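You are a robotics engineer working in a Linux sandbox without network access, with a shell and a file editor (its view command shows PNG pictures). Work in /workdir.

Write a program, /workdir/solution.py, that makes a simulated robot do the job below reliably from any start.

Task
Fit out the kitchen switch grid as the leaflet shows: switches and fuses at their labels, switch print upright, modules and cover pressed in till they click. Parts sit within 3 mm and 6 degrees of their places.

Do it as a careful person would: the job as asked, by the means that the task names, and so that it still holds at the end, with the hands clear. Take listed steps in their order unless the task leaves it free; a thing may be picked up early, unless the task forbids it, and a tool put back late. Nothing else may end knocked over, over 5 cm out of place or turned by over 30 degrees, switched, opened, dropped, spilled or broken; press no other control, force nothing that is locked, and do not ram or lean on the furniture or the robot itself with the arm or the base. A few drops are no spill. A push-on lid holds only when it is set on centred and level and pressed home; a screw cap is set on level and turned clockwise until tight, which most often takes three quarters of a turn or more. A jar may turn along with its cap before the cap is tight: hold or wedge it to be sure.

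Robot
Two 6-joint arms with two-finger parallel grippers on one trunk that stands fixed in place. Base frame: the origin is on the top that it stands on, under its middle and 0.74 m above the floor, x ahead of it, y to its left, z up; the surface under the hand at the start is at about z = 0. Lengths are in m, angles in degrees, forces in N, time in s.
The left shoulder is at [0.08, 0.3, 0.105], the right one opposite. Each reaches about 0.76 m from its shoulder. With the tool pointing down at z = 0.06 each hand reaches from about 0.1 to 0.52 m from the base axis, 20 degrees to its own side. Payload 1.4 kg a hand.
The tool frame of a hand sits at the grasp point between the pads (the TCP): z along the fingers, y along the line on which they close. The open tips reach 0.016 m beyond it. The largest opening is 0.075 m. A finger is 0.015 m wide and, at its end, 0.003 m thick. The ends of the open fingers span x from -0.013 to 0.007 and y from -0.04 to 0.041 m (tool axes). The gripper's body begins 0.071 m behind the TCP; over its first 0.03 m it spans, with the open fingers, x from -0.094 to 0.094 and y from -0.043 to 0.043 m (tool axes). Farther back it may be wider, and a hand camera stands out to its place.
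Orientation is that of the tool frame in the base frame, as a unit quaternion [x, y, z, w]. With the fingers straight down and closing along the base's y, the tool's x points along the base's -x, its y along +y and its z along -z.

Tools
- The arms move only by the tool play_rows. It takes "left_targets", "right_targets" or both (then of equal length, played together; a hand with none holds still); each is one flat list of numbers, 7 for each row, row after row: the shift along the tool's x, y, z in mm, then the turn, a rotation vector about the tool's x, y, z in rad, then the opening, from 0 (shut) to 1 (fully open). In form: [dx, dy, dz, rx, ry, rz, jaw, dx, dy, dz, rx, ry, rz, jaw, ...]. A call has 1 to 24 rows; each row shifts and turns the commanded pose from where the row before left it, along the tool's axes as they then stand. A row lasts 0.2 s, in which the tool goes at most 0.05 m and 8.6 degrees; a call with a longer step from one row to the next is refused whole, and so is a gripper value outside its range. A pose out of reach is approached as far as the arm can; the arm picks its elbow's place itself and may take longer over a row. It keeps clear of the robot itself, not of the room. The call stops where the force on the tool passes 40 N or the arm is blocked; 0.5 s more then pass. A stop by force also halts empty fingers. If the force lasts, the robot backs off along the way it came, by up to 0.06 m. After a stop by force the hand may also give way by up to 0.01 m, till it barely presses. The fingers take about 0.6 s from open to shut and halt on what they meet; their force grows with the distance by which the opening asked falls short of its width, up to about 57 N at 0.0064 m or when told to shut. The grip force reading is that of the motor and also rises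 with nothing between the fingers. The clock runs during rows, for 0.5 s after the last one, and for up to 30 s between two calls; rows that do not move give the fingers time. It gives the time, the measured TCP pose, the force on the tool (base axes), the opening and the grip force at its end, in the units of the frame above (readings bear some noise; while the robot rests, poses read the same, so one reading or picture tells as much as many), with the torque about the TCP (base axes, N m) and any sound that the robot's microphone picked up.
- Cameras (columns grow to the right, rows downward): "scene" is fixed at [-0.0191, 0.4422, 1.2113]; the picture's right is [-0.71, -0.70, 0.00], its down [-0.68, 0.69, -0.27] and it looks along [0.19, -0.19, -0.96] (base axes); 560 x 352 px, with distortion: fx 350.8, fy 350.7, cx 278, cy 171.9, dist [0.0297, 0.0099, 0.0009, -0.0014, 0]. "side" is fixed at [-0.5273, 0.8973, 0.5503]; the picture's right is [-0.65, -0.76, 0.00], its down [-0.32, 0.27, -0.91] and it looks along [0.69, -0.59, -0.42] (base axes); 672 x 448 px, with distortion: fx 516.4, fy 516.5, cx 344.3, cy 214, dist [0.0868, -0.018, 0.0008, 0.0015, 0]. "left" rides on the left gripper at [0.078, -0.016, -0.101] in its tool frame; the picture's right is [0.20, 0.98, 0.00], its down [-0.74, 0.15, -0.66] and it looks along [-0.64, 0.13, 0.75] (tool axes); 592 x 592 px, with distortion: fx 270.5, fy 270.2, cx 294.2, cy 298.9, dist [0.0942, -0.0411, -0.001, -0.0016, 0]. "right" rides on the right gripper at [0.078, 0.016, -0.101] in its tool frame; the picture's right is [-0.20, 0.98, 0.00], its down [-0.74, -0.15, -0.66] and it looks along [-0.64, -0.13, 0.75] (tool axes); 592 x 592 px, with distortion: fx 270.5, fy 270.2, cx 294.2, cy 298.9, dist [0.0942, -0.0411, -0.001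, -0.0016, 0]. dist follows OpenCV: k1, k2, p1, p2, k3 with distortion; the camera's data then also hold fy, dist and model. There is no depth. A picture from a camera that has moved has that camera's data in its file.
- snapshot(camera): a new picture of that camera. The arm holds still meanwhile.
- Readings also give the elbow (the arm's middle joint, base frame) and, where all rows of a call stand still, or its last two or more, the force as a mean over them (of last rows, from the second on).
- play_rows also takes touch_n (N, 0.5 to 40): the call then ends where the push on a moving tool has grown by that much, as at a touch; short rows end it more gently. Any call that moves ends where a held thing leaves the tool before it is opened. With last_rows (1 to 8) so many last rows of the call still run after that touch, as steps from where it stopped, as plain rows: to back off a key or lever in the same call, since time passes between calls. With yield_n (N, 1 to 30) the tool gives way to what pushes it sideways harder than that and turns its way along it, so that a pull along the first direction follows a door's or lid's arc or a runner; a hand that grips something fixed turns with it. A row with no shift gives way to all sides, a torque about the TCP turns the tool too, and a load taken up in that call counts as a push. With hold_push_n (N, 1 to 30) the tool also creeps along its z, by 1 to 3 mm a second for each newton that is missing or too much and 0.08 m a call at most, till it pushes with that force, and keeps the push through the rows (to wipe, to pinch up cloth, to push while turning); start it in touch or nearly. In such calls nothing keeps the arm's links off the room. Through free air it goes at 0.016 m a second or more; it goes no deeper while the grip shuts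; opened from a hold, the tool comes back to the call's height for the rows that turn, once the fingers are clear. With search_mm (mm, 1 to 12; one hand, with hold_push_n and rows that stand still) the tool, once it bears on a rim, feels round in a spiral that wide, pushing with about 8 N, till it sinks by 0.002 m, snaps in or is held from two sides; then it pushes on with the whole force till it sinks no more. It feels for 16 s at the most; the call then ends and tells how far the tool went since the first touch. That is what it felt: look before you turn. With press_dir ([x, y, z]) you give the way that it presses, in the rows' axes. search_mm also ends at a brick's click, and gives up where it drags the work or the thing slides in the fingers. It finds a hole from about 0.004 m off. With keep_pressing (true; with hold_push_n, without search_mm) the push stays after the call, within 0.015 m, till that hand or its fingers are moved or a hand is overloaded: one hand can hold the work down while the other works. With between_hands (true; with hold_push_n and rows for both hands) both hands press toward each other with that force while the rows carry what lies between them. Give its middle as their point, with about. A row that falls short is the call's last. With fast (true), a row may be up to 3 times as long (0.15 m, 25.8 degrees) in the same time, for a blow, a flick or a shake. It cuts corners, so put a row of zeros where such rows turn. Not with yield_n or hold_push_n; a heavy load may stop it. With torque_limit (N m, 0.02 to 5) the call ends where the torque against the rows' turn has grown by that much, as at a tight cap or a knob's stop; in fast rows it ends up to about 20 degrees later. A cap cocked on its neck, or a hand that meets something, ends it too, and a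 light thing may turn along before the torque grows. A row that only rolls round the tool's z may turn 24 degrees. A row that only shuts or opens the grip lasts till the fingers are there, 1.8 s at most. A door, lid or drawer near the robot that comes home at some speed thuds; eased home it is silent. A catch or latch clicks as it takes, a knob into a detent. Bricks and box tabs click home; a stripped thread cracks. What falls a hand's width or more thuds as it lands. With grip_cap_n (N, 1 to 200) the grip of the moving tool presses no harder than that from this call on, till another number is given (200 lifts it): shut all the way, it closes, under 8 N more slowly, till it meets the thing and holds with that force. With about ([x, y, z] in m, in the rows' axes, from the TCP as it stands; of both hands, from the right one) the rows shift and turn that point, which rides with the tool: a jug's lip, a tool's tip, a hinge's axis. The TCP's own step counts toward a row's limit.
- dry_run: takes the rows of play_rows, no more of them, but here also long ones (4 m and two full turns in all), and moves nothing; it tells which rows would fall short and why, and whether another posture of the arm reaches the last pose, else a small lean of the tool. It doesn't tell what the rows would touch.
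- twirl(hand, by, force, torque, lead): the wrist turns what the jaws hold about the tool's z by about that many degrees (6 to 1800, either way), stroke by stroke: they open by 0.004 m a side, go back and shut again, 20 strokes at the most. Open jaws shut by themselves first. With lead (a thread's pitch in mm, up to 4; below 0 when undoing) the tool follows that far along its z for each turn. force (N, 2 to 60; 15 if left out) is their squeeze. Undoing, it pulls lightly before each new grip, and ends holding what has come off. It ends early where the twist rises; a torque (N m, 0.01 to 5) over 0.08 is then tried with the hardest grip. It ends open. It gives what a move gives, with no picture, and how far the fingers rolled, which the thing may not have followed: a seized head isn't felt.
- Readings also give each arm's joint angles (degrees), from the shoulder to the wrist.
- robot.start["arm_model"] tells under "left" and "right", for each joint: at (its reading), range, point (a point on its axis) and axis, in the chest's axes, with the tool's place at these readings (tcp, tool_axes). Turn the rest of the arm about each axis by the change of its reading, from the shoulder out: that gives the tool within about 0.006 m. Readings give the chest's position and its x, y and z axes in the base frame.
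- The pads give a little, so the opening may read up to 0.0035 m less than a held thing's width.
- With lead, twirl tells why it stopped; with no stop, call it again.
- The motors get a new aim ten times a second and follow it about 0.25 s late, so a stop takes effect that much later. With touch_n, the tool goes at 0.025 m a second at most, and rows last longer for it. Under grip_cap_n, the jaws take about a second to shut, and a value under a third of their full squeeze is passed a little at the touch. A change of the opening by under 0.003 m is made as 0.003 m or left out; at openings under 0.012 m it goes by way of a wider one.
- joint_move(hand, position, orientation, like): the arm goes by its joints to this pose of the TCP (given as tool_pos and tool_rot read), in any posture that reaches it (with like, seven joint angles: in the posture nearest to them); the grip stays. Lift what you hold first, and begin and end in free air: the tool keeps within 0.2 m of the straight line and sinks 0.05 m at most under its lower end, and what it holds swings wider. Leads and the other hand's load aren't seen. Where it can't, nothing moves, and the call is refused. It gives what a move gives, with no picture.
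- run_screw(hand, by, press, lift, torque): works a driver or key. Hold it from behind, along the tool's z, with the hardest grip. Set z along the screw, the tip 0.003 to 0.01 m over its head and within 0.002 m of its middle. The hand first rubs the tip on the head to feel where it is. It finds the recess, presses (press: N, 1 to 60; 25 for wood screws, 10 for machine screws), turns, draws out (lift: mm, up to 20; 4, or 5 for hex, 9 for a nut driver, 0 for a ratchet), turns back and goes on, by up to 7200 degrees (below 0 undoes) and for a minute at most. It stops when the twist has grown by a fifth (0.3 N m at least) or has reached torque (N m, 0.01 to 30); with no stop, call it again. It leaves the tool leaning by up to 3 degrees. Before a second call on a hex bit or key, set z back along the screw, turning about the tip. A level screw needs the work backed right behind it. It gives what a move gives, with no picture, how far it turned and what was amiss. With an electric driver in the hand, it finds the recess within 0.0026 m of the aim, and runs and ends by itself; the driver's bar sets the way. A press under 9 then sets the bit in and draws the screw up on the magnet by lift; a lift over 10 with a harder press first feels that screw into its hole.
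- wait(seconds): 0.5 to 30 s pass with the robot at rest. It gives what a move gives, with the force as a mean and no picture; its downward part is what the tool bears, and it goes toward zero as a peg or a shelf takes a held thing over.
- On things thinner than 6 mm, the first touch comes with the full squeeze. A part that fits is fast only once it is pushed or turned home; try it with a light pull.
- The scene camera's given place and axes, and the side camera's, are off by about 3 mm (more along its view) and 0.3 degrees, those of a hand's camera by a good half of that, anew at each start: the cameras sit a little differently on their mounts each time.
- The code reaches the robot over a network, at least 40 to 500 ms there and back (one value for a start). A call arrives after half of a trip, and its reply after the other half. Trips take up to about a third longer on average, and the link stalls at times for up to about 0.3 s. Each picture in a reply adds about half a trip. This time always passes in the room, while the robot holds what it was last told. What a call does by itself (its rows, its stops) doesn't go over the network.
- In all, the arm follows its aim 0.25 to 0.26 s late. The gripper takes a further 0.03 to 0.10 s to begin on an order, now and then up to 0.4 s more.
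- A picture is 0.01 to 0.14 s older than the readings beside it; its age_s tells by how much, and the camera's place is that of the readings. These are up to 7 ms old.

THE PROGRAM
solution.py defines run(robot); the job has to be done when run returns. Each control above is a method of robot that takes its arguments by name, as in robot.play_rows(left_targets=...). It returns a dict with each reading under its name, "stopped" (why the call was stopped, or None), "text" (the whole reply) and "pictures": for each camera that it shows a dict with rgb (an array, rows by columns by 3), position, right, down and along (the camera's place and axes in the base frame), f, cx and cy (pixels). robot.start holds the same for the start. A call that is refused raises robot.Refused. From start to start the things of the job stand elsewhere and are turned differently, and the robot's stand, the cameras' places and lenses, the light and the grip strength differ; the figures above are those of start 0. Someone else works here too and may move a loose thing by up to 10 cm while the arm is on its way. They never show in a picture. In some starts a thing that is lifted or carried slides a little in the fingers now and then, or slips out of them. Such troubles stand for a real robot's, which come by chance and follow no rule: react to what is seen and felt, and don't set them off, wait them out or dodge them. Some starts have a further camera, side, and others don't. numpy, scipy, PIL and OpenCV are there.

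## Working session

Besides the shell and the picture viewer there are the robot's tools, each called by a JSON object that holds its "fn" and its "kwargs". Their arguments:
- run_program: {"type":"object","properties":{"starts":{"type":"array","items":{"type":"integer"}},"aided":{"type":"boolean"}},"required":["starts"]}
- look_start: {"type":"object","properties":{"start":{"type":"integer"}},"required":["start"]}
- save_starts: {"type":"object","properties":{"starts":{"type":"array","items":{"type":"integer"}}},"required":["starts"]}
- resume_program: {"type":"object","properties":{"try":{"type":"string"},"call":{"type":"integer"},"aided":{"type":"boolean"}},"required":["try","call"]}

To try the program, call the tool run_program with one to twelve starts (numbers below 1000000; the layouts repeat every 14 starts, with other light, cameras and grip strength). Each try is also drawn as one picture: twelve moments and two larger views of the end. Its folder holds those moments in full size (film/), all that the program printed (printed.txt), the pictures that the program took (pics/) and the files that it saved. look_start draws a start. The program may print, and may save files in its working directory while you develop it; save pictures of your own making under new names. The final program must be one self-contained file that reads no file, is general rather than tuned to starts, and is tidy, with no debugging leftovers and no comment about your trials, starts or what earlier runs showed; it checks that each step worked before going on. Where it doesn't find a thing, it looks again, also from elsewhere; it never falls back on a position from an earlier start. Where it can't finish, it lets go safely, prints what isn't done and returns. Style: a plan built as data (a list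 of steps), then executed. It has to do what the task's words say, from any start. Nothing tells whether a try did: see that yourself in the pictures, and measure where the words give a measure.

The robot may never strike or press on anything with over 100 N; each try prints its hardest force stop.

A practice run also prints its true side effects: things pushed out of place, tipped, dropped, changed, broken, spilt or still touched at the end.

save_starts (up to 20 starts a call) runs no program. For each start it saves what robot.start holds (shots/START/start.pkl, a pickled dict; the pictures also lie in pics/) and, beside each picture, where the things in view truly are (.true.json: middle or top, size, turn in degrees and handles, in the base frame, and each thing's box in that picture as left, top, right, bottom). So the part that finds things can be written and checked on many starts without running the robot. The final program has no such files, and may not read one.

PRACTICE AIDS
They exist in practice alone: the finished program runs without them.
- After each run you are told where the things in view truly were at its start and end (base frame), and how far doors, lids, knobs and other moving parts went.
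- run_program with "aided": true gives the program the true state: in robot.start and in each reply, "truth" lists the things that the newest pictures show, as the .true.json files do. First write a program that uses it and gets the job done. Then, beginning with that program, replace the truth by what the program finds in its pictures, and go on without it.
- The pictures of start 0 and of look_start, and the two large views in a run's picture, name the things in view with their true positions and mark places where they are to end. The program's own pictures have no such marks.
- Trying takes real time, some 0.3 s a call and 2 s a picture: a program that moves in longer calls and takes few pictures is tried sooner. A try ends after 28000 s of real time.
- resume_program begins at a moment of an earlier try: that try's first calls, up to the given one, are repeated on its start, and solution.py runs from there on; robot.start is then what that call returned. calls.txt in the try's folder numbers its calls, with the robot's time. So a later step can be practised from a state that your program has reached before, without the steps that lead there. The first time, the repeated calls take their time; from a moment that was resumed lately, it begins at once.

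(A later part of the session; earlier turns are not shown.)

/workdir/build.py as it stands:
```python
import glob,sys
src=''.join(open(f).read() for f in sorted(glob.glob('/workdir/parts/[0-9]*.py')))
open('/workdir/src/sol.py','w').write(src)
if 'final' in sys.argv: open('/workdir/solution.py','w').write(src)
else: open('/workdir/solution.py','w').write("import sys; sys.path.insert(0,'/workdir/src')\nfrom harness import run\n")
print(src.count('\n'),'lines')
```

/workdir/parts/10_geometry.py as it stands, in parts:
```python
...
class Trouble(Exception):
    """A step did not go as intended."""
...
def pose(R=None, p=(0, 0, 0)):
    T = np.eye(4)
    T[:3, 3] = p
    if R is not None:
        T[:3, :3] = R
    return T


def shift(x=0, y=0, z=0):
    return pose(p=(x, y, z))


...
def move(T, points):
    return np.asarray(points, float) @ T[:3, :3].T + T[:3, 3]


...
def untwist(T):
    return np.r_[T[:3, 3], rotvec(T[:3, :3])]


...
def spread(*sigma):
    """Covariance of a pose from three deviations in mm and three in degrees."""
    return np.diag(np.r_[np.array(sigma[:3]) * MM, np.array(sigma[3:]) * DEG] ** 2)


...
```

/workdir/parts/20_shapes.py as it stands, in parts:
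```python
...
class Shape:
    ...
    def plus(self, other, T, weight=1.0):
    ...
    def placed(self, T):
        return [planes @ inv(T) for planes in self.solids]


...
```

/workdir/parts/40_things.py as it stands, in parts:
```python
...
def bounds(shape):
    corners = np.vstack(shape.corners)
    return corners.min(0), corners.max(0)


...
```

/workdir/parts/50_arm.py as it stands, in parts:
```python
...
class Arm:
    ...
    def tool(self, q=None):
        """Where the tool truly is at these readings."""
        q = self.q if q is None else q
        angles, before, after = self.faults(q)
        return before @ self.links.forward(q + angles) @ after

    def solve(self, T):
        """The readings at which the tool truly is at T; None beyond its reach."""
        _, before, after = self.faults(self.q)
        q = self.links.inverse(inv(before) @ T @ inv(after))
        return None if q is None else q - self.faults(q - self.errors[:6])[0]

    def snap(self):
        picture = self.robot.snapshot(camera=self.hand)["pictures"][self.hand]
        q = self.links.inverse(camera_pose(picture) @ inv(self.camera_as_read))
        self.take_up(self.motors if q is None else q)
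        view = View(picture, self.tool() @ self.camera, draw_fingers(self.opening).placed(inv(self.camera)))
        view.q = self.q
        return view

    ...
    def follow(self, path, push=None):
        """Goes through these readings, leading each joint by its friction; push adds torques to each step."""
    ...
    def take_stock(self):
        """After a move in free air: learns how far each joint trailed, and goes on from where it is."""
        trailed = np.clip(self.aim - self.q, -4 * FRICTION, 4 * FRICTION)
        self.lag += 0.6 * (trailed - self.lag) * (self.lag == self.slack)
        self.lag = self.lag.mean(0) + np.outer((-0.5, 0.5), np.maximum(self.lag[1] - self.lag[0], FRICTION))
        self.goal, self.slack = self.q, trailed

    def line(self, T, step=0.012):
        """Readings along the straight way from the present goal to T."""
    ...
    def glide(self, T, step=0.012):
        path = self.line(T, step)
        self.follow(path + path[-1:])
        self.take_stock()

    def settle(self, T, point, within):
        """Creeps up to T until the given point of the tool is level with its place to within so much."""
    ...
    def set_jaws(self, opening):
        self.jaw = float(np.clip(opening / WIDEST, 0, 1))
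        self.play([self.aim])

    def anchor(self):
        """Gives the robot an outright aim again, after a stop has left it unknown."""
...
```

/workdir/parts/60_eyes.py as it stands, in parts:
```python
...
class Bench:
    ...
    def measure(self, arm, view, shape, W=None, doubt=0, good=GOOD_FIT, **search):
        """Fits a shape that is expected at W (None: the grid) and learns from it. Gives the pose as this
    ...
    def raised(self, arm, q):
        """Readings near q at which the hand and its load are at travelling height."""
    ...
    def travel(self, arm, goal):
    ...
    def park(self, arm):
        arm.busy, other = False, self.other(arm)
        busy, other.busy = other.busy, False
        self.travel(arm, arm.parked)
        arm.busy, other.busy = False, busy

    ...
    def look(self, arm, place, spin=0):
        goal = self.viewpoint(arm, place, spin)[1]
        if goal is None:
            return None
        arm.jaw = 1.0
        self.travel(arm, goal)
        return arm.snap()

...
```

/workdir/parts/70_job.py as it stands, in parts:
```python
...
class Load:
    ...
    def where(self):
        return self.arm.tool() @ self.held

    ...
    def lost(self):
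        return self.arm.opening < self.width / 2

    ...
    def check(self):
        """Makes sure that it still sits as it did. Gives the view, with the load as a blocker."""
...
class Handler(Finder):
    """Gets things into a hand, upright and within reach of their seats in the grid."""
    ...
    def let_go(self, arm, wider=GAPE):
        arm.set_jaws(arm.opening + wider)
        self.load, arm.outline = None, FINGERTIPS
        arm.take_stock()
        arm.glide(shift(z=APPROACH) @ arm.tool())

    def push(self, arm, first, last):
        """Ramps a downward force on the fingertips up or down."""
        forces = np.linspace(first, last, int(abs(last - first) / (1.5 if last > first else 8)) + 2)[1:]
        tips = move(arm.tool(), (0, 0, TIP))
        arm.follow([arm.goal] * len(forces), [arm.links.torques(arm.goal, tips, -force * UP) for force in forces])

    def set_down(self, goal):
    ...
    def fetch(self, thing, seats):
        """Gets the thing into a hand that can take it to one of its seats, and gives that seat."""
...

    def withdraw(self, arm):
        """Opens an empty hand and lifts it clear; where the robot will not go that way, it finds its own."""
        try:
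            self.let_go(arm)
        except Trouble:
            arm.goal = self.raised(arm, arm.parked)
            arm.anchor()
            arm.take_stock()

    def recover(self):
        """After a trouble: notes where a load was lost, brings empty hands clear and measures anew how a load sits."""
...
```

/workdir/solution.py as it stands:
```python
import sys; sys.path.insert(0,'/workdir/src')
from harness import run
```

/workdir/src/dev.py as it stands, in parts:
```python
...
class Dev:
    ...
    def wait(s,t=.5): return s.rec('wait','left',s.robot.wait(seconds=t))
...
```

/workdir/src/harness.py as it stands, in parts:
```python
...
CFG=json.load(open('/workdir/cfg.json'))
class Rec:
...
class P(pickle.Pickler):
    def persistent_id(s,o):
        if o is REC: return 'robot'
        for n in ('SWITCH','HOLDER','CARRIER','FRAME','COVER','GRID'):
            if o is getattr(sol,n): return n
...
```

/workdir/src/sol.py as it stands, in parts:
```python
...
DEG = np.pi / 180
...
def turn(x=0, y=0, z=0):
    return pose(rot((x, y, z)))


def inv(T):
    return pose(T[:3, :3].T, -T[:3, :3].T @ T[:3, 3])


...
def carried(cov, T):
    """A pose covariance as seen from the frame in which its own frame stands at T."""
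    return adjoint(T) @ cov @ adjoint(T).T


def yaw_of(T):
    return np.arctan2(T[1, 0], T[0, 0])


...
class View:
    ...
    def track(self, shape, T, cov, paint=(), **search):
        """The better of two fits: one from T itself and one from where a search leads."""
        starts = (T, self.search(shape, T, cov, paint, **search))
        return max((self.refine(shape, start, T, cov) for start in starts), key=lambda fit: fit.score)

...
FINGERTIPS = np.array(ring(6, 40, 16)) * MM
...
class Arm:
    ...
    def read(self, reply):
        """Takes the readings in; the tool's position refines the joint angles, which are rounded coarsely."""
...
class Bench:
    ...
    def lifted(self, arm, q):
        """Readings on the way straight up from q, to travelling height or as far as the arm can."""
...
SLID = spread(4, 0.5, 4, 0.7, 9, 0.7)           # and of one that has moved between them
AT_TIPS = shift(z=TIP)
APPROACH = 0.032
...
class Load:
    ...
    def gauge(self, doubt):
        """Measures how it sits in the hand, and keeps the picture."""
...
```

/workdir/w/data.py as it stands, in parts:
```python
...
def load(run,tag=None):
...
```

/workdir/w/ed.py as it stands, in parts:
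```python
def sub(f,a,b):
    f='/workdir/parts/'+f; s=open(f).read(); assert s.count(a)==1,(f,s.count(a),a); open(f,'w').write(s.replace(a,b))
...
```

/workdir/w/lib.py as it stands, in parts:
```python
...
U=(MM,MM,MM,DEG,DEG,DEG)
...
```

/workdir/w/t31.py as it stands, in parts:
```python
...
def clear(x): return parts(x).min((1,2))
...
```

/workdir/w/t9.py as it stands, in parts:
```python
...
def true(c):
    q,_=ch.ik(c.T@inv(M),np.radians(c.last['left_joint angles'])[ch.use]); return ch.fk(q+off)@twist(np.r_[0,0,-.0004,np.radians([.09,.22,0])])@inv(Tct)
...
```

```bash
cd /workdir; cp src/sol.py src/sol_v020.py; sed -n 1495,1700p src/sol.py; cat w/drops.py; cat w/t54.py
```

```text
    def push(self, arm, first, last):
        """Ramps a downward force on the fingertips up or down."""
        forces = np.linspace(first, last, int(abs(last - first) / (1.5 if last > first else 8)) + 2)[1:]
        tips = move(arm.tool(), (0, 0, TIP))
        arm.follow([arm.goal] * len(forces), [arm.links.torques(arm.goal, tips, np.array([0, 0, -force])) for force in forces])

    def press(self, arm, most):
        """Presses harder and harder until something clicks, and eases off."""
        force, clicks = 0, arm.clicks
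        with suppress(Trouble):
            while arm.clicks == clicks and force < most:
                step = 10 if not force else 5 if arm.force[2] < 30 else 2.5
                self.push(arm, force, force + step)
                force += step
                log('    press', force, arm.tool()[:3, 3] / MM, arm.force, arm.clicks - clicks)
            self.push(arm, force, 0)

    def align(self, seat, height, within):
        """Brings the load so high over its seat, by sight. Gives the seat's pose as the arm sees it."""
        load, arm = self.load, self.load.arm
        for k in range(6):
            grid = self.measure(arm, load.check(), self.assembly)
            if grid is None:
                raise Trouble("the grid does not show clearly")
            miss = untwist(inv(shift(z=height) @ grid @ seat) @ load.where())
            log('miss', miss / U)
            if np.abs(miss[:2]).max() < within and abs(miss[2]) < 3 * MM and np.abs(miss[3:]).max() < DEG:
                break
            goal = shift(z=height) @ grid @ seat @ inv(load.held)
            if miss[2] > 0.008:
                arm.glide(shift(z=0.003) @ goal)
            arm.settle(goal, load.held[:3, 3], 0.7 * within)
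        return grid @ seat

    def best_seat(self, seats):
        strain, k = min((self.strain(self.load.arm, self.grid @ seat, self.load.grip()), k) for k, seat in enumerate(seats))
        return seats[k] if strain < NEVER else None

    def lower(self, W, height):
        """Lowers the load to so high over its seat at W. Gives the height that it has got to."""
        load, arm = self.load, self.load.arm
        arm.follow(arm.line(shift(z=height) @ W @ inv(load.held), 0.0025))
        log('   ', untwist(inv(W) @ load.where()) / U, arm.force, arm.clicks)
        return (inv(W) @ load.where())[2, 3]

    def insert(self, seat):
        load, arm, depth = self.load, self.load.arm, BODY * MM
        snaps = load.thing.form is not CARRIER
        self.travel(arm, arm.solve(shift(z=depth + 0.02) @ self.grid @ seat @ inv(load.held)))
        for x, y in HOPS:
            W, clicks = self.align(seat @ shift(x * MM, y * MM), depth + 0.003, 0.6 * MM), arm.clicks
            with suppress(Trouble):
                if self.lower(W, 0.009) < 0.014:
                    self.lower(W, 0)
                    if arm.clicks == clicks:
                        self.press(arm, 55 if snaps else 10)
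            log('   ', untwist(inv(W) @ load.where()) / U, arm.force, arm.clicks - clicks)
            if arm.clicks > clicks if snaps else (inv(W) @ load.where())[2, 3] < 0.004:
                return self.let_go(arm)
            arm.glide(shift(z=depth + 0.005) @ W @ inv(load.held))
        raise Trouble(f"the {load.thing.name} does not go in")

    def proud(self, arm, thing, seat):
        """How far the thing is seen to stand out of its seat; None if it is not in its slot."""
        view, shape = arm.snap(), thing.form.shape
        fingers = view.blockers
        view.blockers = fingers + shape.placed(inv(view.T) @ self.grid @ seat)
        grid = self.measure(arm, view, self.assembly)
        if grid is None:
            return None
        view.blockers = fingers + self.assembly.placed(inv(view.T) @ grid)
        T = inv(view.T) @ grid @ seat
        fit = view.track(shape, T @ shift(z=0.002), spread(0.4, 0.4, 4, 1, 1, 0.7))
        log('seated', round(fit.score, 2), untwist(inv(T) @ fit.T) / U)
        return (inv(T) @ fit.T)[2, 3] if fit.score > 0.4 else None

    def fetch(self, thing, seats):
        """Gets the thing into a hand that can take it to one of its seats, by way of other places if need be."""
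        for _ in range(5):
            if self.load is None:
                lead, self.lead = self.lead, None
                W = self.find(thing, lead)
                self.lead = W[:3, 3]
                take, stop = next((take for take in self.direct(thing, W, seats) if self.feasible(take, W)), None), None
                log(thing.name, W[:3, 3], yaw_of(W) / DEG, take and (take.arm.hand, take.cost, take.grip.lean))
                if take is None:
                    takes = itertools.islice((take for take in self.takes(thing, W)[:40] if self.feasible(take, W)), 8)
                    take, stop = self.stopover(thing, list(takes), seats)
                self.pick(thing, W, take, stop)
            load, seat = self.load, self.best_seat(seats)
            if load.onward and seat is not None:
                return seat
            if load.stop is None and thing.form is CARRIER:
                load.stop = self.stopover(thing, [Take(0, load.arm, load.grip())], seats)[1]
            self.set_down(load.origin if load.stop is None else load.stop)
        raise Trouble(f"the {thing.name} does not come within reach")

    def fit(self, thing, seats):
        seat = self.fetch(thing, seats)
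        arm = self.load.arm
        self.insert(seat)
        self.proud(arm, thing, seat)
        self.assembly, self.lead = self.assembly.plus(thing.form.shape, seat), None

    def lay(self, thing, seat):
        """Lets a plate sink over the modules from as low as the fingers can hold it."""
        seat = self.fetch(thing, [shift(z=HOVER) @ turn(z=angle) for angle in (0, np.pi)])
        load, arm = self.load, self.load.arm
        self.travel(arm, arm.solve(shift(z=0.015) @ self.grid @ seat @ inv(load.held)))
        self.align(seat, 0, 0.5 * MM)
        self.let_go(arm, 0.006)
        self.lead, self.last = None, arm

    def plate_offset(self, arm, thing, seat):
        """Gives the seat's pose as the arm sees it, and how far from it the plate lies."""
        view, shape = arm.snap(), thing.form.shape
        fingers = view.blockers
        view.blockers = fingers + shape.placed(inv(view.T) @ self.grid @ seat)
        grid = self.measure(arm, view, self.assembly, good=0.25)
        if grid is None:
            raise Trouble("the grid does not show clearly")
        view.blockers = fingers + self.assembly.placed(inv(view.T) @ grid @ shift(z=-MM))
        T = inv(view.T) @ grid @ seat
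        fit = view.track(shape, T @ shift(z=0.002), spread(2, 2, 5, 4, 3, 1))
        log('lies', round(fit.score, 2), untwist(inv(T) @ fit.T) / U)
        if fit.score < GOOD_FIT:
            raise Trouble(f"the {thing.name} does not show clearly")
        return grid @ seat, inv(T) @ fit.T

    def press_home(self, thing, seat):
        """Presses a plate down with the shut fingers, and nudges it on where it hangs on the modules."""
        arm, top = self.last, bounds(thing.form.shape)[1][2]
        attitude, clicks = pose(arm.tool()[:3, :3]) @ inv(AT_TIPS), arm.clicks
        arm.set_jaws(0)
        for x in (0, 0, 0.04, -0.04, 0, 0.07, -0.07, None):
            W, off = self.plate_offset(arm, thing, seat)
            hangs = move(off, thing.form.face)[:, 2].max() > top + 0.005
            if self.pressed and not hangs and (thing.form is FRAME or arm.clicks > clicks):
                self.assembly, self.pressed = self.assembly.plus(thing.form.shape, seat, 0.3), False
                return
            if x is None:
                break
            home = shift(*move(W @ off, (x, 0, top))) @ attitude
            arm.glide(shift(z=0.025) @ home)
            arm.settle(shift(z=0.02) @ home, (0, 0, TIP), 1.5 * MM)
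            arm.follow(arm.line(home, 0.004))
            log('touch', untwist(inv(home) @ arm.tool()) / U, arm.force, hangs)
            if hangs:
                back = move(W, (x, 0, top)) - move(W @ off, (x, 0, top))
                for reach in (1.5, 3):
                    arm.follow(arm.line(shift(*back[:2] * reach, -0.004) @ home, 0.001))
            self.press(arm, 55 if thing.form is COVER and not hangs else 12)
            self.pressed = not hangs
            arm.glide(shift(z=0.045) @ home)
        raise Trouble(f"the {thing.name} does not go home")

    def recover(self):
        """After a trouble: brings empty hands clear, and measures anew how a load sits."""
        if self.load and self.load.lost():
            self.lead, self.load = self.load.where()[:3, 3] * (1, 1, 0), None
        load = self.load
        for arm in self.arms:
            if arm.busy and not (load and load.arm is arm):
                self.let_go(arm)
        if load:
            load.setbacks += 1
            load.onward &= load.setbacks < 2
            self.travel(load.arm, load.arm.solve(shift(z=0.05) @ load.origin @ inv(load.held)))
            load.gauge(carried(SLID, inv(load.held) @ AT_TIPS))

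    def do(self, step, *args):
        for attempt in range(8):
            try:
                if attempt:
                    self.recover()
                step(self, *args)
                return True
            except Trouble as trouble:
                log('TROUBLE', trouble)
        return False

    def finish(self):
        for arm in self.arms:
            if arm.busy:
                self.park(arm)


def slot(column, row, z):
    return shift((column - 2.5) * PITCH * MM, row * ROW * MM, z * MM)


SWITCHES = [("oven", "red"), ("hob", "black"), ("hood", "grey"), ("microwave", "yellow"), ("fridge", "green"), ("washer", "blue")]
RATINGS = {"3 A": "red", "5 A": "black", "13 A": "brown"}
PLAN = [(Job.find_grid,)]
PLAN += [(Job.fit, Thing(f"{name} switch", SWITCH, colour), [slot(k, 1, -BODY)]) for k, (name, colour) in enumerate(SWITCHES)]
PLAN += [(Job.fit, Thing("fuse module", HOLDER, "white"), [slot(k, -1, -BODY) @ turn(z=a) for a in (0, np.pi)]) for k in range(6)]
PLAN += [(Job.fit, Thing(f"{rating} fuse carrier", CARRIER, RATINGS[rating], rating), [slot(k, -1, HEAD - BODY - STEM) @ turn(z=a) for a in (0, np.pi)])
         for k, rating in enumerate(("13 A", "3 A", "3 A", "13 A", "5 A", "13 A"))]
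PLAN += [(step, thing, shift(z=height * MM)) for thing, height in ((Thing("locking frame", FRAME, "black"), 3), (Thing("cover", COVER, "white"), 7))
         for step in (Job.lay, Job.press_home)]


def log(*a):
    pass
rng=np.random.default_rng(int(robot.start['left_tool_pos'][0]*1e4))
job.find_grid(); data=[]
def save():
    P(open('drops.pkl','wb')).dump((job,data))
for k in (1,13,7,2,14,8,3,17,9,15,5,10,16,18,19,21):
    thing=PLAN[k][1]
    try:
        W=job.find(thing); take=next(t for t in job.takes(thing,W,[g for g in thing.form.grips if not g.askew and abs(g.lean)<31]) if job.feasible(t,W))
        job.pick(thing,W,take); arm=take.arm
        T=shift(z=0.045)@arm.tool(); arm.glide(T)
        if k<19:
            with suppress(Trouble): arm.glide(T@AT_TIPS@turn(*rng.normal(0,1,3)*(7*DEG,16*DEG,0))@inv(AT_TIPS))
        place=job.load.where()[:3,3]*(1,1,0)
        arm.set_jaws(0.06); job.load=None; arm.outline=FINGERTIPS; robot.wait(seconds=1); n=robot.n
        views=[v for v in (job.look(arm,place,spin*DEG) for spin in (0,70,-70)) if v is not None]
        data.append((k,place,n,views,robot.truth)); log('dropped',k,place,n,[v.n for v in views]); save()
        P(open(f'ck{k:02d}_{robot.n}.pkl','wb')).dump((job,k,robot.n))
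    except (Trouble,StopIteration) as e:
        log('TROUBLE',k,e); job.load=None; job.recover()
from lib import *
import time
def lying(shape,R):
    p=move(R,np.vstack(shape.corners)); c=move(R,middle(shape)); return shift(-c[0],-c[1],-p[:,2].min())@R
def falls(form,side,end,over):
    Rs=[turn(y=side*DEG),FLIP@turn(y=side*DEG),turn(x=end*DEG),FLIP@turn(x=end*DEG),turn(x=over*DEG)]
    return [np.eye(4)]+[lying(form.shape,R) for R in Rs]
RESTS={id(SWITCH):falls(SWITCH,84,78,173.4),id(HOLDER):falls(HOLDER,84,78,180),id(CARRIER):falls(CARRIER,81,85,180)}
KIND={'oven':1,'hob':2,'hood':3,'microwave':4,'fridge':5,'washer':6,'fuse':7,'thirteen':13,'three':14,'five':17}
def cases():
    for st in (5,8):
        job,data=load_pk(f'/workdir/runs/021_start{st}/drops.pkl')
        for k,place,n,views,truth in data:
            for v in views:
                v.T=v.arm.tool(v.q)@v.arm.camera
                yield st,job,v,truth
if __name__=='__main__':
  out=[]
  for st,job,v,truth in cases():
    for t in truth:
        kind=KIND.get(t['name'].split()[0]); c=np.array(t['centre'])
        if kind is None or np.linalg.norm((c-v.place)[:2])>0.09 or c[2]<0: continue
        if t['tilt']<5 and v.n%3: continue
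        th=PLAN[kind][1]; sh=th.form.shape
        if v.sees(move(inv(v.T),c+np.array(ring(.012,.012,0)))).mean()<1: continue
        t0=time.time(); hs=job.hints(v,th,v.place); d=[np.linalg.norm((p-c)[:2]) for p in hs]
        if not d or min(d)>0.025: print(st,v.n,t['name'],t['tilt'],'NO HINT',np.round(min(d+[9]),3)); continue
        i=int(np.argmin(d)); R=RESTS[id(th.form)]
        res=[]
        for r in R:
            f=match(v,th,hs[i],[r])[0]; T=inv(v.T)@f.W; ray=np.r_[inv(T)[:3,3]/np.linalg.norm(T[:3,3]),0,0,0]
            fit=v.refine(sh,T,T,carried(spread(3,3,2,2,2,6),pose(f.W[:3,:3].T))+np.outer(ray,ray)*0.008**2)
            res.append((f.score,fit.score,v.stands_out(sh,fit.T,hue(th)),fit.T))
        a=np.array([r[:3] for r in res]); b=int(np.argmax(a[:,1]+.3*a[:,2]))
        W=v.T@res[b][3]
        out.append((st,v.n,kind,t['tilt'],a,[r[3] for r in res]))
        print(st,v.n,t['name'][:6],t['tilt'],'rank',i,'best',b,'m',a[:,0].round(2),'e',a[:,1].round(2),'o',a[b,2].round(2),((move(W,middle(sh))-c)/MM).round(0))
    v.fields.clear()
  pickle.dump(out,open('t54.pkl','wb'))
```

```bash
cd /workdir; python3 - <<'E'
import json,glob,collections
for s in (0,2,3,5,8):
    names={}
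    for f in glob.glob(f'shots/{s}/pics/*.true.json'):
        d=json.load(open(f))
        for t in (d if isinstance(d,list) else d.get('things',d)):
            names[t['name']]=t
    print(s,sorted(names))
E
ls runs/020_start20; cat runs/020_start20/printed.txt | tail -5; grep -n "STOPPED\|TROUBLE" runs/0*/log.txt | cut -c1-170 | grep -v "020_start17\|021_" | head -60
```

```text
0 ['five amp fuse carrier', 'fridge switch module', 'fuse module', 'hob switch module', 'hood switch module', 'locking frame', 'microwave switch module', 'oven switch module', 'thirteen amp fuse carrier', 'three amp fuse carrier', 'washer switch module']
2 ['five amp fuse carrier', 'fridge switch module', 'fuse module', 'hob switch module', 'hood switch module', 'locking frame', 'microwave switch module', 'oven switch module', 'thirteen amp fuse carrier', 'three amp fuse carrier', 'washer switch module']
3 ['five amp fuse carrier', 'fridge switch module', 'fuse module', 'hob switch module', 'hood switch module', 'locking frame', 'microwave switch module', 'oven switch module', 'thirteen amp fuse carrier', 'three amp fuse carrier', 'washer switch module']
5 ['five amp fuse carrier', 'fridge switch module', 'fuse module', 'hob switch module', 'hood switch module', 'locking frame', 'microwave switch module', 'oven switch module', 'thirteen amp fuse carrier', 'three amp fuse carrier', 'washer switch module']
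8 ['five amp fuse carrier', 'fridge switch module', 'fuse module', 'hob switch module', 'hood switch module', 'locking frame', 'microwave switch module', 'oven switch module', 'thirteen amp fuse carrier', 'three amp fuse carrier', 'washer switch module']
calls.txt
ck00_0.pkl
ck01_16.pkl
ck02_52.pkl
film
film.png
log.pkl
log.txt
pics
printed.txt
solution.py
runs/009_start0/log.txt:53:[72] STOPPED stopped in row 1 (left hand): the force on the tool passed its limit at 40 N (the readings are from after the stop); the commanded
runs/010_start0/log.txt:400:[433] STOPPED stopped in row 4 (right hand): the arm was blocked; the commanded pose is now the measured one
runs/010_start0/log.txt:521:[586] TROUBLE the arm fell short
runs/011_start0/log.txt:434:[388] TROUBLE the arm fell short
runs/011_start0/log.txt:442:[395] TROUBLE the place to set it down is taken
runs/011_start0/log.txt:452:[405] TROUBLE the arm fell short
runs/011_start0/log.txt:460:[412] TROUBLE the place to set it down is taken
runs/011_start4/log.txt:315:[285] TROUBLE the fuse module is no longer where it was
runs/011_start4/log.txt:514:[447] TROUBLE the fuse module is out of reach
runs/011_start4/log.txt:526:[453] TROUBLE the fuse module is out of reach
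runs/011_start4/log.txt:591:[488] TROUBLE the fuse module is not to be seen
runs/011_start4/log.txt:643:[519] TROUBLE the fuse module is not to be seen
runs/013_start0/log.txt:372:[356] TROUBLE the fuse module is not to be seen
runs/013_start0/log.txt:417:[403] TROUBLE the fuse module is not to be seen
runs/013_start0/log.txt:511:[524] TROUBLE the fuse module is not to be seen
runs/013_start0/log.txt:536:[553] TROUBLE the fuse module is not to be seen
runs/013_start0/log.txt:563:[582] TROUBLE the fuse module is not to be seen
runs/013_start0/log.txt:581:[611] TROUBLE the fuse module is not to be seen
runs/013_start4/log.txt:160:[176] TROUBLE the jaws did not close on the fridge switch
runs/013_start4/log.txt:320:[331] TROUBLE the fuse module is out of reach
runs/013_start4/log.txt:330:[336] TROUBLE the fuse module is out of reach
runs/013_start4/log.txt:340:[340] TROUBLE the fuse module is out of reach
runs/013_start4/log.txt:416:[436] TROUBLE the fuse module is out of reach
runs/013_start4/log.txt:424:[440] TROUBLE the fuse module is out of reach
runs/013_start4/log.txt:431:[444] TROUBLE the fuse module is out of reach
runs/013_start4/log.txt:439:[448] TROUBLE the fuse module is out of reach
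runs/015_start0/log.txt:486:[498] TROUBLE the fuse carrier does not go in
runs/015_start0/log.txt:646:[714] TROUBLE the fuse carrier does not go in
runs/015_start0/log.txt:677:[752] TROUBLE the fuse carrier does not go in
runs/015_start0/log.txt:714:[803] TROUBLE the fuse carrier does not go in
runs/015_start0/log.txt:739:[824] TROUBLE the fuse carrier does not go in
runs/015_start4/log.txt:611:[794] TROUBLE the fuse carrier does not go in
runs/015_start4/log.txt:663:[918] TROUBLE the fuse carrier does not go in
runs/015_start4/log.txt:715:[1036] TROUBLE the fuse carrier does not go in
runs/015_start4/log.txt:776:[1191] TROUBLE the fuse carrier does not go in
runs/016_start0/log.txt:56:[513] TROUBLE the fuse carrier does not go in
runs/016_start0/log.txt:76:[559] STOPPED stopped in row 2 (left hand): it sank and bears again, or is held from two sides; the commanded pose is now the measured one
runs/016_start0/log.txt:77:[559] TROUBLE stopped in row 2 (left hand): it sank and bears again, or is held from two sides; the commanded pose is now the measured one
runs/016_start0/log.txt:126:[676] TROUBLE the fuse carrier does not go in
runs/016_start0/log.txt:229:[843] TROUBLE the fuse carrier does not go in
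runs/016_start0/log.txt:260:[891] TROUBLE the fuse carrier does not go in
runs/016_start0/log.txt:303:[966] TROUBLE the fuse carrier does not go in
runs/016_start0/log.txt:355:[1067] TROUBLE the fuse carrier does not go in
runs/017_start0/log.txt:148:[621] TROUBLE the fuse carrier is out of reach
runs/017_start0/log.txt:153:[625] TROUBLE the fuse carrier is out of reach
runs/017_start0/log.txt:158:[629] TROUBLE the fuse carrier is out of reach
runs/017_start0/log.txt:163:[633] TROUBLE the fuse carrier is out of reach
runs/019_start1/log.txt:446:[427] TROUBLE the jaws did not close on the fuse carrier
runs/019_start1/log.txt:458:[438] TROUBLE the jaws did not close on the fuse carrier
runs/019_start1/log.txt:469:[450] TROUBLE the jaws did not close on the fuse carrier
runs/019_start1/log.txt:480:[462] TROUBLE the jaws did not close on the fuse carrier
runs/019_start12/log.txt:208:[448] TROUBLE the hob switch does not go in
runs/019_start12/log.txt:235:[509] STOPPED stopped in row 2 (left hand): the force on the tool passed its limit at 42 N (the readings are from after the stop); the comman
runs/019_start12/log.txt:778:[1156] TROUBLE the locking frame is out of reach
runs/019_start12/log.txt:800:[1194] TROUBLE the locking frame is out of reach
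runs/019_start12/log.txt:805:[1200] TROUBLE the locking frame is out of reach
runs/019_start12/log.txt:810:[1206] TROUBLE the locking frame is out of reach
runs/019_start2/log.txt:202:[206] TROUBLE the fuse module is no longer where it was
runs/019_start2/log.txt:381:[395] STOPPED stopped in row 2 (left hand): the force on the tool passed its limit at 40 N (the readings are from after the stop); the command
runs/019_start2/log.txt:481:[528] TROUBLE the fuse module is not to be seen
```

```bash
cd /workdir; cat runs/020_start20/printed.txt | head; python3 - <<'E'
import json,glob,collections
for s in (0,2,3,5,8):
    for f in sorted(glob.glob(f'shots/{s}/pics/*scene*.true.json')):
        d=json.load(open(f))
        print(s,collections.Counter(t['name'] for t in (d if isinstance(d,list) else d.get('things',d))))
E
grep -n "STOPPED\|TROUBLE" runs/020_start2[06]/log.txt | cut -c1-220 | head; grep -n "drift" runs/0{19,20}*/log.txt | awk '$3>1.0' | head -20
```

```text
0 Counter({'thirteen amp fuse carrier': 3, 'fuse module': 3, 'three amp fuse carrier': 2, 'five amp fuse carrier': 1, 'locking frame': 1, 'oven switch module': 1, 'hob switch module': 1, 'hood switch module': 1, 'microwave switch module': 1, 'fridge switch module': 1, 'washer switch module': 1})
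2 Counter({'thirteen amp fuse carrier': 3, 'fuse module': 3, 'three amp fuse carrier': 2, 'five amp fuse carrier': 1, 'locking frame': 1, 'oven switch module': 1, 'hob switch module': 1, 'hood switch module': 1, 'microwave switch module': 1, 'fridge switch module': 1, 'washer switch module': 1})
3 Counter({'thirteen amp fuse carrier': 3, 'fuse module': 3, 'three amp fuse carrier': 2, 'five amp fuse carrier': 1, 'locking frame': 1, 'oven switch module': 1, 'hob switch module': 1, 'hood switch module': 1, 'microwave switch module': 1, 'fridge switch module': 1, 'washer switch module': 1})
5 Counter({'thirteen amp fuse carrier': 3, 'fuse module': 3, 'three amp fuse carrier': 2, 'five amp fuse carrier': 1, 'locking frame': 1, 'oven switch module': 1, 'hob switch module': 1, 'hood switch module': 1, 'microwave switch module': 1, 'fridge switch module': 1, 'washer switch module': 1})
8 Counter({'thirteen amp fuse carrier': 3, 'fuse module': 3, 'three amp fuse carrier': 2, 'five amp fuse carrier': 1, 'locking frame': 1, 'oven switch module': 1, 'hob switch module': 1, 'hood switch module': 1, 'microwave switch module': 1, 'fridge switch module': 1, 'washer switch module': 1})
runs/020_start20/log.txt:64:[64] STOPPED stopped in row 4 (right hand): the held thing left the tool; the commanded pose is now the measured one
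runs/020_start20/log.txt:65:[64] TROUBLE stopped in row 4 (right hand): the held thing left the tool; the commanded pose is now the measured one
runs/020_start20/log.txt:138:[124] TROUBLE the hob switch is not to be seen
runs/020_start20/log.txt:181:[172] TROUBLE the hob switch is not to be seen
runs/020_start20/log.txt:228:[220] TROUBLE the hob switch is not to be seen
runs/020_start20/log.txt:270:[267] TROUBLE the hob switch is not to be seen
runs/020_start20/log.txt:279:[277] STOPPED stopped in row 9 (left hand): the force on the tool passed its limit at 40 N (the readings are from after the stop); the commanded pose is now the measured one
runs/020_start20/log.txt:280:[277] TROUBLE stopped in row 9 (left hand): the force on the tool passed its limit at 40 N (the readings are from after the stop); the commanded pose is now the measured one
runs/020_start20/log.txt:316:[322] TROUBLE the hob switch is not to be seen
runs/020_start20/log.txt:358:[365] TROUBLE the hob switch is not to be seen
```

View /workdir/runs/020_start16/film.png

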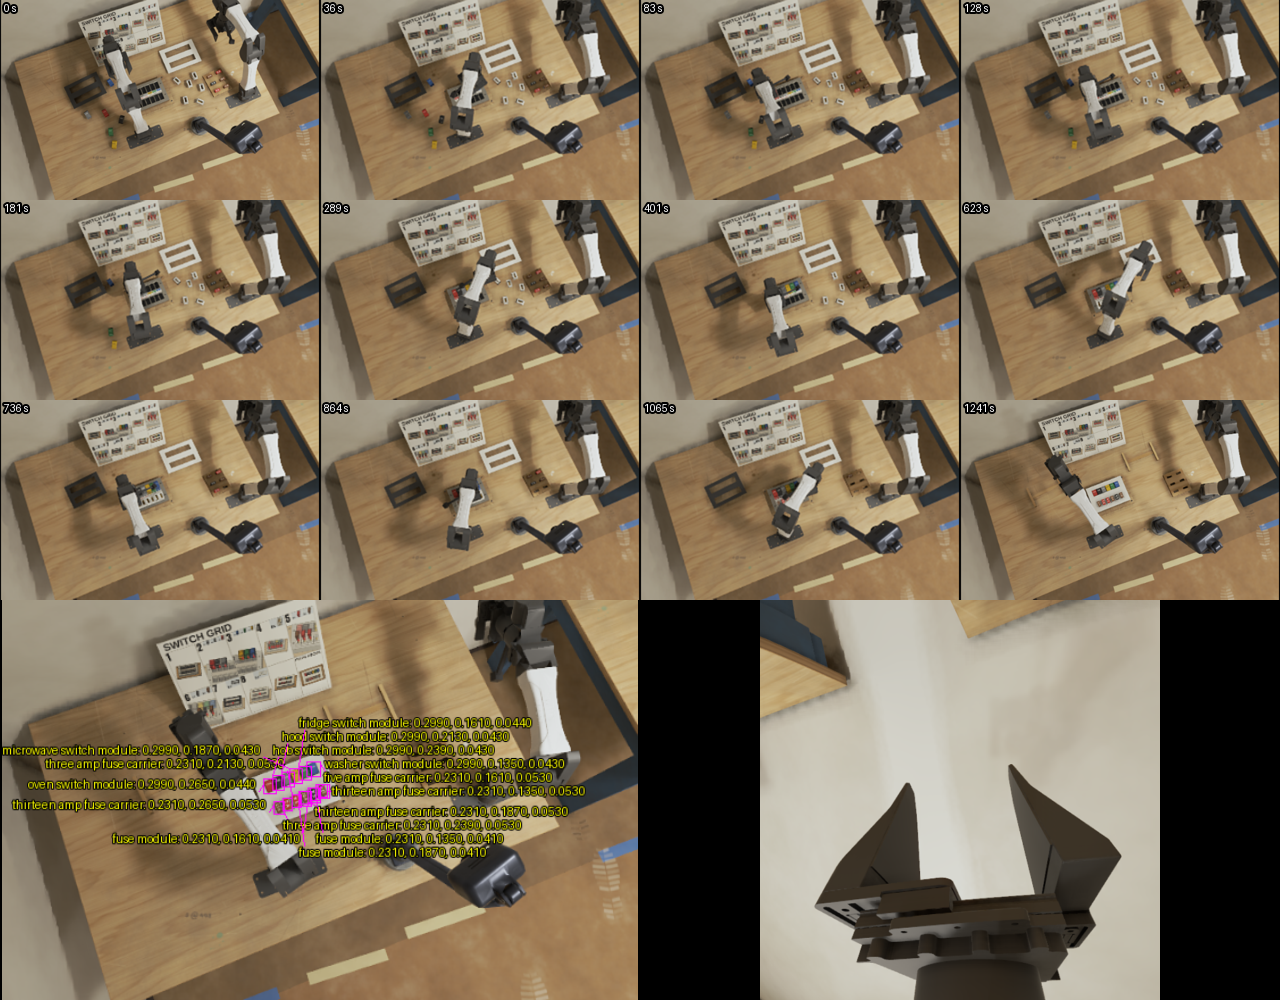

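```bash
cd /workdir; echo '{}' > cfg.json; cat w/ed.py; cat > parts/80_plan.py <<'E'
# ---------------------------------------------------------------- the job

HOVER = 0.026                                   # of a plate over the grid, with the fingers just clear of the carriers
HOPS = [(0, 0), (1.1, 0), (-1.1, 0), (0, 0.9), (0, -0.9)]   # mm off a slot, try after try
FIRM, LIGHT = 55, 12                            # the most force, in N, for what clicks home and for what does not
TRIES = 8

Step = namedtuple("Step", "words action arguments", defaults=((),))
Laid = namedtuple("Laid", "arm q clicks")       # the hand that let go of a thing, its readings then, and the clicks before


class Job(Handler):
    def __init__(self, robot):
        super().__init__(robot)
        self.laid, self.done = None, []

    def press(self, arm, most):
        """Presses harder and harder until something clicks, and eases off."""
        force, clicks = 0, arm.clicks
        with suppress(Trouble):
            while arm.clicks == clicks and force < most:
                step = 10 if not force else 5 if arm.force[2] < 30 else 2.5
                self.push(arm, force, force + step)
                force += step
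                log('    press', force, arm.tool()[:3, 3] / MM, arm.force, arm.clicks - clicks)
            self.push(arm, force, 0)

    def align(self, seat, height, within):
        """Brings the load so high over its seat, by sight. Gives the seat's pose as the arm sees it."""
        load, arm = self.load, self.load.arm
        for _ in range(6):
            grid = self.measure(arm, load.check(), self.assembly)
            if grid is None:
                raise Trouble("the grid does not show clearly")
            miss = untwist(inv(shift(z=height) @ grid @ seat) @ load.where())
            log('miss', miss / U)
            if np.abs(miss[:2]).max() < within and abs(miss[2]) < 3 * MM and np.abs(miss[3:]).max() < DEG:
                break
            goal = shift(z=height) @ grid @ seat @ inv(load.held)
            if miss[2] > 0.008:
                arm.glide(shift(z=0.003) @ goal)
            arm.settle(goal, load.held[:3, 3], 0.7 * within)
        return grid @ seat

    def lower(self, W, height):
        """Lowers the load to so high over its seat at W. Gives the height that it has got to."""
        load, arm = self.load, self.load.arm
        arm.follow(arm.line(shift(z=height) @ W @ inv(load.held), 0.0025))
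        log('   ', untwist(inv(W) @ load.where()) / U, arm.force, arm.clicks)
        return (inv(W) @ load.where())[2, 3]

    def insert(self, seat):
        """Pushes the load into its slot: a module till it clicks, a carrier till it is down."""
        load, arm, depth = self.load, self.load.arm, BODY * MM
        snaps = load.thing.form is not CARRIER
        self.travel(arm, arm.solve(shift(z=depth + 0.02) @ self.grid @ seat @ inv(load.held)))
        for x, y in HOPS:
            W, clicks = self.align(seat @ shift(x * MM, y * MM), depth + 0.003, 0.6 * MM), arm.clicks
            with suppress(Trouble):
                if self.lower(W, 0.009) < 0.014:
                    self.lower(W, 0)
                    if arm.clicks == clicks:
                        self.press(arm, FIRM if snaps else 10)
            log('   ', untwist(inv(W) @ load.where()) / U, arm.force, arm.clicks - clicks)
            if load.lost() or (arm.clicks > clicks if snaps else (inv(W) @ load.where())[2, 3] < 0.004):
                return self.release(GAPE, clicks)
            arm.glide(shift(z=depth + 0.005) @ W @ inv(load.held))
        raise Trouble(f"the {load.thing.name} does not go in")

    def release(self, wider, clicks):
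        arm = self.load.arm
        self.laid = Laid(arm, arm.q, clicks)
        self.let_go(arm, wider)

    def seat_offset(self, thing, seat, doubt):
        """Looks at what was laid in the grid. Gives its seat's pose as the arm sees it, and how far off that it lies."""
        arm, shape = self.laid.arm, thing.form.shape
        for spin in (None, 0, 45, -45):
            view = arm.snap() if spin is None else self.look(arm, (self.grid @ seat)[:3, 3], spin)
            if view is None:
                continue
            fingers = view.blockers
            view.blockers = fingers + shape.placed(inv(view.T) @ self.grid @ seat)
            grid = self.measure(arm, view, self.assembly, good=0.25)
            if grid is not None:
                view.blockers = fingers + self.assembly.placed(inv(view.T) @ grid @ shift(z=-MM))
                T = inv(view.T) @ grid @ seat
                fit = view.track(shape, T @ shift(z=0.002), doubt)
                log('lies', round(fit.score, 2), untwist(inv(T) @ fit.T) / U)
                if fit.score > GOOD_FIT and (inv(T) @ fit.T)[2, 3] > -0.005:
                    return grid @ seat, inv(T) @ fit.T
        self.laid = None
        raise Trouble(f"the {thing.name} does not show in its place")

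    def press_on(self, point, most, drag=None):
        """Presses on a point of what was laid in the grid with the shut fingers, after dragging it along."""
        arm = self.laid.arm
        home = pose(arm.tool(self.laid.q)[:3, :3], point) @ inv(AT_TIPS)
        arm.set_jaws(0)
        self.travel(arm, arm.solve(shift(z=0.025) @ home))
        arm.settle(shift(z=0.02) @ home, (0, 0, TIP), 1.5 * MM)
        arm.follow(arm.line(home, 0.004))
        log('touch', untwist(inv(home) @ arm.tool()) / U, arm.force, drag)
        for reach in () if drag is None else (1.5, 3):
            arm.follow(arm.line(shift(*drag[:2] * reach, -0.004) @ home, 0.001))
        self.press(arm, most)
        arm.glide(shift(z=0.045) @ home)

    def clicked(self):
        return self.laid.arm.clicks > self.laid.clicks

    def fitted(self, thing, seat, weight=1.0):
        self.laid, self.assembly = None, self.assembly.plus(thing.form.shape, seat, weight)

    def fit_part(self, thing, seats):
        """A module is home when it has clicked, a carrier when it is seen to be down."""
        form = thing.form
        if not self.laid:
            self.insert(self.fetch(thing, seats))
        for slack in (0.003, 0.006, 0.006):
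            if self.clicked():
                return self.fitted(thing, seats[0])
            W, off = self.seat_offset(thing, seats[0], spread(0.4, 0.4, 4, 1, 1, 0.7))
            if form is CARRIER and off[2, 3] < slack:
                return self.fitted(thing, seats[0])
            self.press_on(move(W, (0, 0, bounds(form.shape)[1][2] + off[2, 3])), LIGHT if form is CARRIER else FIRM)
        raise Trouble(f"the {thing.name} does not go home")

    def fit_plate(self, thing, seat):
        """Lets a plate sink over the modules from as low as the fingers can hold it, nudges it on if it hangs, and
        presses it: the frame till it lies flat, the cover till it clicks."""
        form, pressed = thing.form, False
        if not self.laid:
            hover = self.fetch(thing, either_way(shift(z=HOVER)))
            arm = self.load.arm
            self.travel(arm, arm.solve(shift(z=0.015) @ self.grid @ hover @ inv(self.load.held)))
            self.align(hover, 0, 0.5 * MM)
            self.release(0.006, arm.clicks)
        for x in (0, 0, 0.04, -0.04, 0, 0.07, -0.07, 0):
            W, off = self.seat_offset(thing, seat, spread(2, 2, 5, 4, 3, 1))
            point = (x, 0, bounds(form.shape)[1][2])
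            hangs = move(off, form.face)[:, 2].max() > point[2] + 0.005
            if self.clicked() if form is COVER else pressed and not hangs:
                return self.fitted(thing, seat, 0.3)
            if hangs:
                self.press_on(move(W @ off, point), LIGHT, move(W, point) - move(W @ off, point))
            else:
                self.press_on(move(W @ off, point), FIRM if form is COVER else LIGHT)
            pressed = not hangs
        raise Trouble(f"the {thing.name} does not go home")

    def work_off(self, stage):
        """Does the steps of one stage, and tells whether all are done. A step that runs into trouble is taken up
        again: at once while its part is in a hand or in the grid, else after the others."""
        queue, tries = [step for step in stage if step.words not in self.done], Counter()
        while queue and tries[queue[0].words] < TRIES:
            step = queue[0]
            tries[step.words] += 1
            log.step(self, step)
            try:
                step.action(self, *step.arguments)
                self.done.append(queue.pop(0).words)
            except (Trouble, self.robot.Refused) as trouble:
                log('TROUBLE', trouble)
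                print(f"Could not yet {step.words}: {trouble}")
                self.recover()
                if not (self.load or self.laid):
                    queue.append(queue.pop(0))
        return not queue

    def finish(self):
        """Puts back what is still held, and parks the arms."""
        if self.load:
            with suppress(Trouble):
                self.set_down(self.load.origin)
        if self.load:
            self.let_go(self.load.arm)
        for arm in self.arms:
            if arm.busy and self.main:
                with suppress(Trouble):
                    self.park(arm)


# ---------------------------------------------------------------- the plan, stage by stage as in the leaflet

SWITCHES = [("oven", "red"), ("hob", "black"), ("hood", "grey"),
            ("microwave", "yellow"), ("fridge", "green"), ("washer", "blue")]
FUSES = [("13 A", "brown"), ("3 A", "red"), ("3 A", "red"), ("13 A", "brown"), ("5 A", "black"), ("13 A", "brown")]


def slot(column, row, height):
    return shift((column - 2.5) * PITCH * MM, row * ROW * MM, height * MM)


def either_way(seat):
    return [seat, seat @ FLIP]


def switch_step(column):
    name, colour = SWITCHES[column]
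    thing = Thing(f"{name} switch", SWITCH, colour)
    return Step(f"fit the {thing.name}", Job.fit_part, (thing, [slot(column, 1, -BODY)]))


def module_step(column):
    thing = Thing("fuse module", HOLDER, "white")
    return Step(f"fit the {SWITCHES[column][0]}'s {thing.name}", Job.fit_part, (thing, either_way(slot(column, -1, -BODY))))


def fuse_step(column):
    rating, colour = FUSES[column]
    thing = Thing(f"{rating} fuse carrier", CARRIER, colour, rating)
    return Step(f"fit the {SWITCHES[column][0]}'s {thing.name}", Job.fit_part,
                (thing, either_way(slot(column, -1, HEAD - BODY - STEM))))


PLAN = [
    [Step("find the grid", Job.find_grid)],
    [switch_step(column) for column in (0, 1, 2)],
    [switch_step(column) for column in (3, 4, 5)],
    [module_step(column) for column in range(6)],
    [fuse_step(column) for column in (0, 1, 2)],
    [fuse_step(column) for column in (3, 4, 5)],
    [Step("lay the locking frame on", Job.fit_plate, (Thing("locking frame", FRAME, "black"), shift(z=3 * MM)))],
    [Step("press the cover on", Job.fit_plate, (Thing("cover", COVER, "white"), shift(z=7 * MM)))],
]


def run(robot):
    job = Job(robot)
    try:
        for stage in PLAN:
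            if not job.work_off(stage):
                break
    finally:
        job.finish()
    left = [step.words for stage in PLAN for step in stage if step.words not in job.done]
    print("Not done: " + "; ".join(left) if left else "The grid is fitted out.")


def log(*a):
    pass


log.step = log
E
cd w; python3 - <<'E'
from ed import *
sub('70','''        arm.set_jaws(arm.opening + wider)
        self.load, arm.outline = None, FINGERTIPS
        arm.take_stock()
        arm.glide(shift(z=APPROACH) @ arm.tool())
''','''        """Opens the hand and lifts it clear; where the robot will not go straight up, it finds its own way."""
        self.load, arm.outline, opening = None, FINGERTIPS, arm.opening + wider
        for _ in range(2):
            with suppress(Trouble):
                arm.set_jaws(opening)
                arm.take_stock()
                return arm.glide(shift(z=APPROACH) @ arm.tool())
        arm.goal = self.raised(arm, arm.parked)
        arm.anchor()
        arm.take_stock()
''')
E
```

```text
def sub(f,a,b):
    f='/workdir/parts/'+f; s=open(f).read(); assert s.count(a)==1,(f,s.count(a),a); open(f,'w').write(s.replace(a,b))
def cut(f,a,b,new):
    f='/workdir/parts/'+f; s=open(f).read(); assert s.count(a)==1,(f,s.count(a),a); i=s.index(a); j=s.index(b,i+1) if b else len(s); open(f,'w').write(s[:i]+new+s[j:])Traceback (most recent call last):
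  File "<stdin>", line 2, in <module>
  File "/workdir/w/ed.py", line 2, in sub
    f='/workdir/parts/'+f; s=open(f).read(); assert s.count(a)==1,(f,s.count(a),a); open(f,'w').write(s.replace(a,b))
                             ~~~~^^^
FileNotFoundError: [Errno 2] No such file or directory: '/workdir/parts/70'
```

```bash
cd /workdir/w; cat > ed.py <<'E'
import glob
def path(f): return glob.glob('/workdir/parts/'+f+'*')[0]
def sub(f,a,b):
    f=path(f); s=open(f).read(); assert s.count(a)==1,(f,s.count(a),a); open(f,'w').write(s.replace(a,b))
def cut(f,a,b,new):
    f=path(f); s=open(f).read(); assert s.count(a)==1,(f,s.count(a),a); i=s.index(a); j=s.index(b,i+1) if b else len(s); open(f,'w').write(s[:i]+new+s[j:])
E
python3 - <<'E'
from ed import *
sub('70','''        arm.set_jaws(arm.opening + wider)
        self.load, arm.outline = None, FINGERTIPS
        arm.take_stock()
        arm.glide(shift(z=APPROACH) @ arm.tool())
''','''        """Opens the hand and lifts it clear; where the robot will not go straight up, it finds its own way."""
        self.load, arm.outline, opening = None, FINGERTIPS, arm.opening + wider
        for _ in range(2):
            with suppress(Trouble):
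                arm.set_jaws(opening)
                arm.take_stock()
                return arm.glide(shift(z=APPROACH) @ arm.tool())
        arm.goal = self.raised(arm, arm.parked)
        arm.anchor()
        arm.take_stock()
''')
cut('70','    def withdraw(self, arm):',None,'''    def recover(self):
        """After a trouble: measures anew how a load sits, or notes where it was lost, and brings empty hands clear."""
        self.upset, load = True, self.load
        if load:
            load.setbacks += 1
            load.onward &= load.setbacks < 2
            lost_at = load.where()[:3, 3] * (1, 1, 0)
            with suppress(Trouble):
                if not load.lost():
                    self.travel(load.arm, load.arm.solve(shift(z=0.05) @ load.origin @ inv(load.held)))
                    load.gauge(carried(SLID, inv(load.held) @ AT_TIPS))
            if load.lost():
                self.losses[load.thing.name] = [lost_at, load.origin[:3, 3]]
                self.load = load = None
        for arm in self.arms:
            if arm.busy and self.main and not (load and load.arm is arm):
                self.let_go(arm)


''')
E
cd /workdir; python3 - <<'E'
s=open('src/harness.py').read()
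i=s.index('def run(robot):')
s=s[:i]+'''T0=time.time(); STATE=dict(picks=0,armed=None)
def step(job,st):
    k=[x.words for stage in PLAN for x in stage].index(st.words)
    if CFG.get('ck',1): P(open(f'ck{k:02d}_{REC.n}.pkl','wb')).dump((job,k,REC.n))
    if job.grid is not None: log('errors',*[a.errors/np.r_[[DEG]*12,sol.U,sol.U] for a in job.arms if a.calibrated],'grid',job.grid[:3,3]*1000,round(yaw_of(job.grid)/DEG,1))
    log('=== step',k,'t',REC.t,'real',round(time.time()-T0),st.words)
    STATE['k']=k
    if k>=CFG.get('until',99): raise KeyboardInterrupt
log.step=step
_pick=Handler.pick
def pick(job,thing,W,take,stop=None):
    """Practice only: lets chosen parts fall after the lift, to exercise the recovery."""
    _pick(job,thing,W,take,stop); k=STATE['k']
    if k in CFG.get('drop',()) and k not in STATE.setdefault('dropped',set()):
        STATE['dropped'].add(k); arm=take.arm; rng=np.random.default_rng(int(W[0,3]*1e5)%1000+k)
        arm.follow(job.lifted(arm,arm.goal)[1:] or [arm.goal]); arm.take_stock()
        if k<19:
            with suppress(Trouble): arm.glide(arm.tool()@AT_TIPS@turn(*rng.normal(0,1,3)*(7*DEG,16*DEG,0))@inv(AT_TIPS))
        arm.set_jaws(0.06); REC.wait(seconds=0.5); arm.set_jaws(0); log('PRACTICE DROP',k); raise Trouble('dropped for practice')
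Handler.pick=pick
def run(robot):
    global REC
    REC=Rec(robot)
    if CFG.get('resume'):
        job,first,REC.n=U(open(CFG['resume'],'rb')).load(); sol.Job=lambda r: job
    try:
        if CFG.get('script'):
            exec(open(CFG['script']).read(),dict(globals(),job=sol.Job(REC),robot=REC)); return
        if CFG.get('steps'):
            names=[x.words for stage in PLAN for x in stage]; sol.PLAN=[[x for x in stage if names.index(x.words) in CFG['steps']] for stage in PLAN]
        sol.run(REC)
    except KeyboardInterrupt: pass
    except Exception: log(traceback.format_exc()); print(traceback.format_exc()[-600:])
    finally:
        log('end t',REC.t,'real',round(time.time()-T0),'cpu',round(time.process_time()))
        pickle.dump(dict(n0=REC.n-len(REC.calls),calls=REC.calls,tracks=TRACKS,start={k:v for k,v in robot.start.items()}),open('log.pkl','wb'))
'''
s=s.replace("        if o is REC: return 'robot'","        if o is REC: return 'robot'")
open('src/harness.py','w').write(s)
s=open('w/lib.py').read()
s+='''
STEPS=[x for stage in PLAN for x in stage]
def thing(k): return STEPS[k].arguments[0]
'''
open('w/lib.py','w').write(s)
E
python build.py; python3 -m pyflakes src/sol.py 2>&1 | head; cd w; python3 -c "
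from lib import *
print([s.words for s in STEPS])"
```

```text
1986 lines
python3.13: No module named pyflakes
['find the grid', 'fit the oven switch', 'fit the hob switch', 'fit the hood switch', 'fit the microwave switch', 'fit the fridge switch', 'fit the washer switch', "fit the oven's fuse module", "fit the hob's fuse module", "fit the hood's fuse module", "fit the microwave's fuse module", "fit the fridge's fuse module", "fit the washer's fuse module", "fit the oven's 13 A fuse carrier", "fit the hob's 3 A fuse carrier", "fit the hood's 3 A fuse carrier", "fit the microwave's 13 A fuse carrier", "fit the fridge's 5 A fuse carrier", "fit the washer's 13 A fuse carrier", 'lay the locking frame on', 'press the cover on']
```

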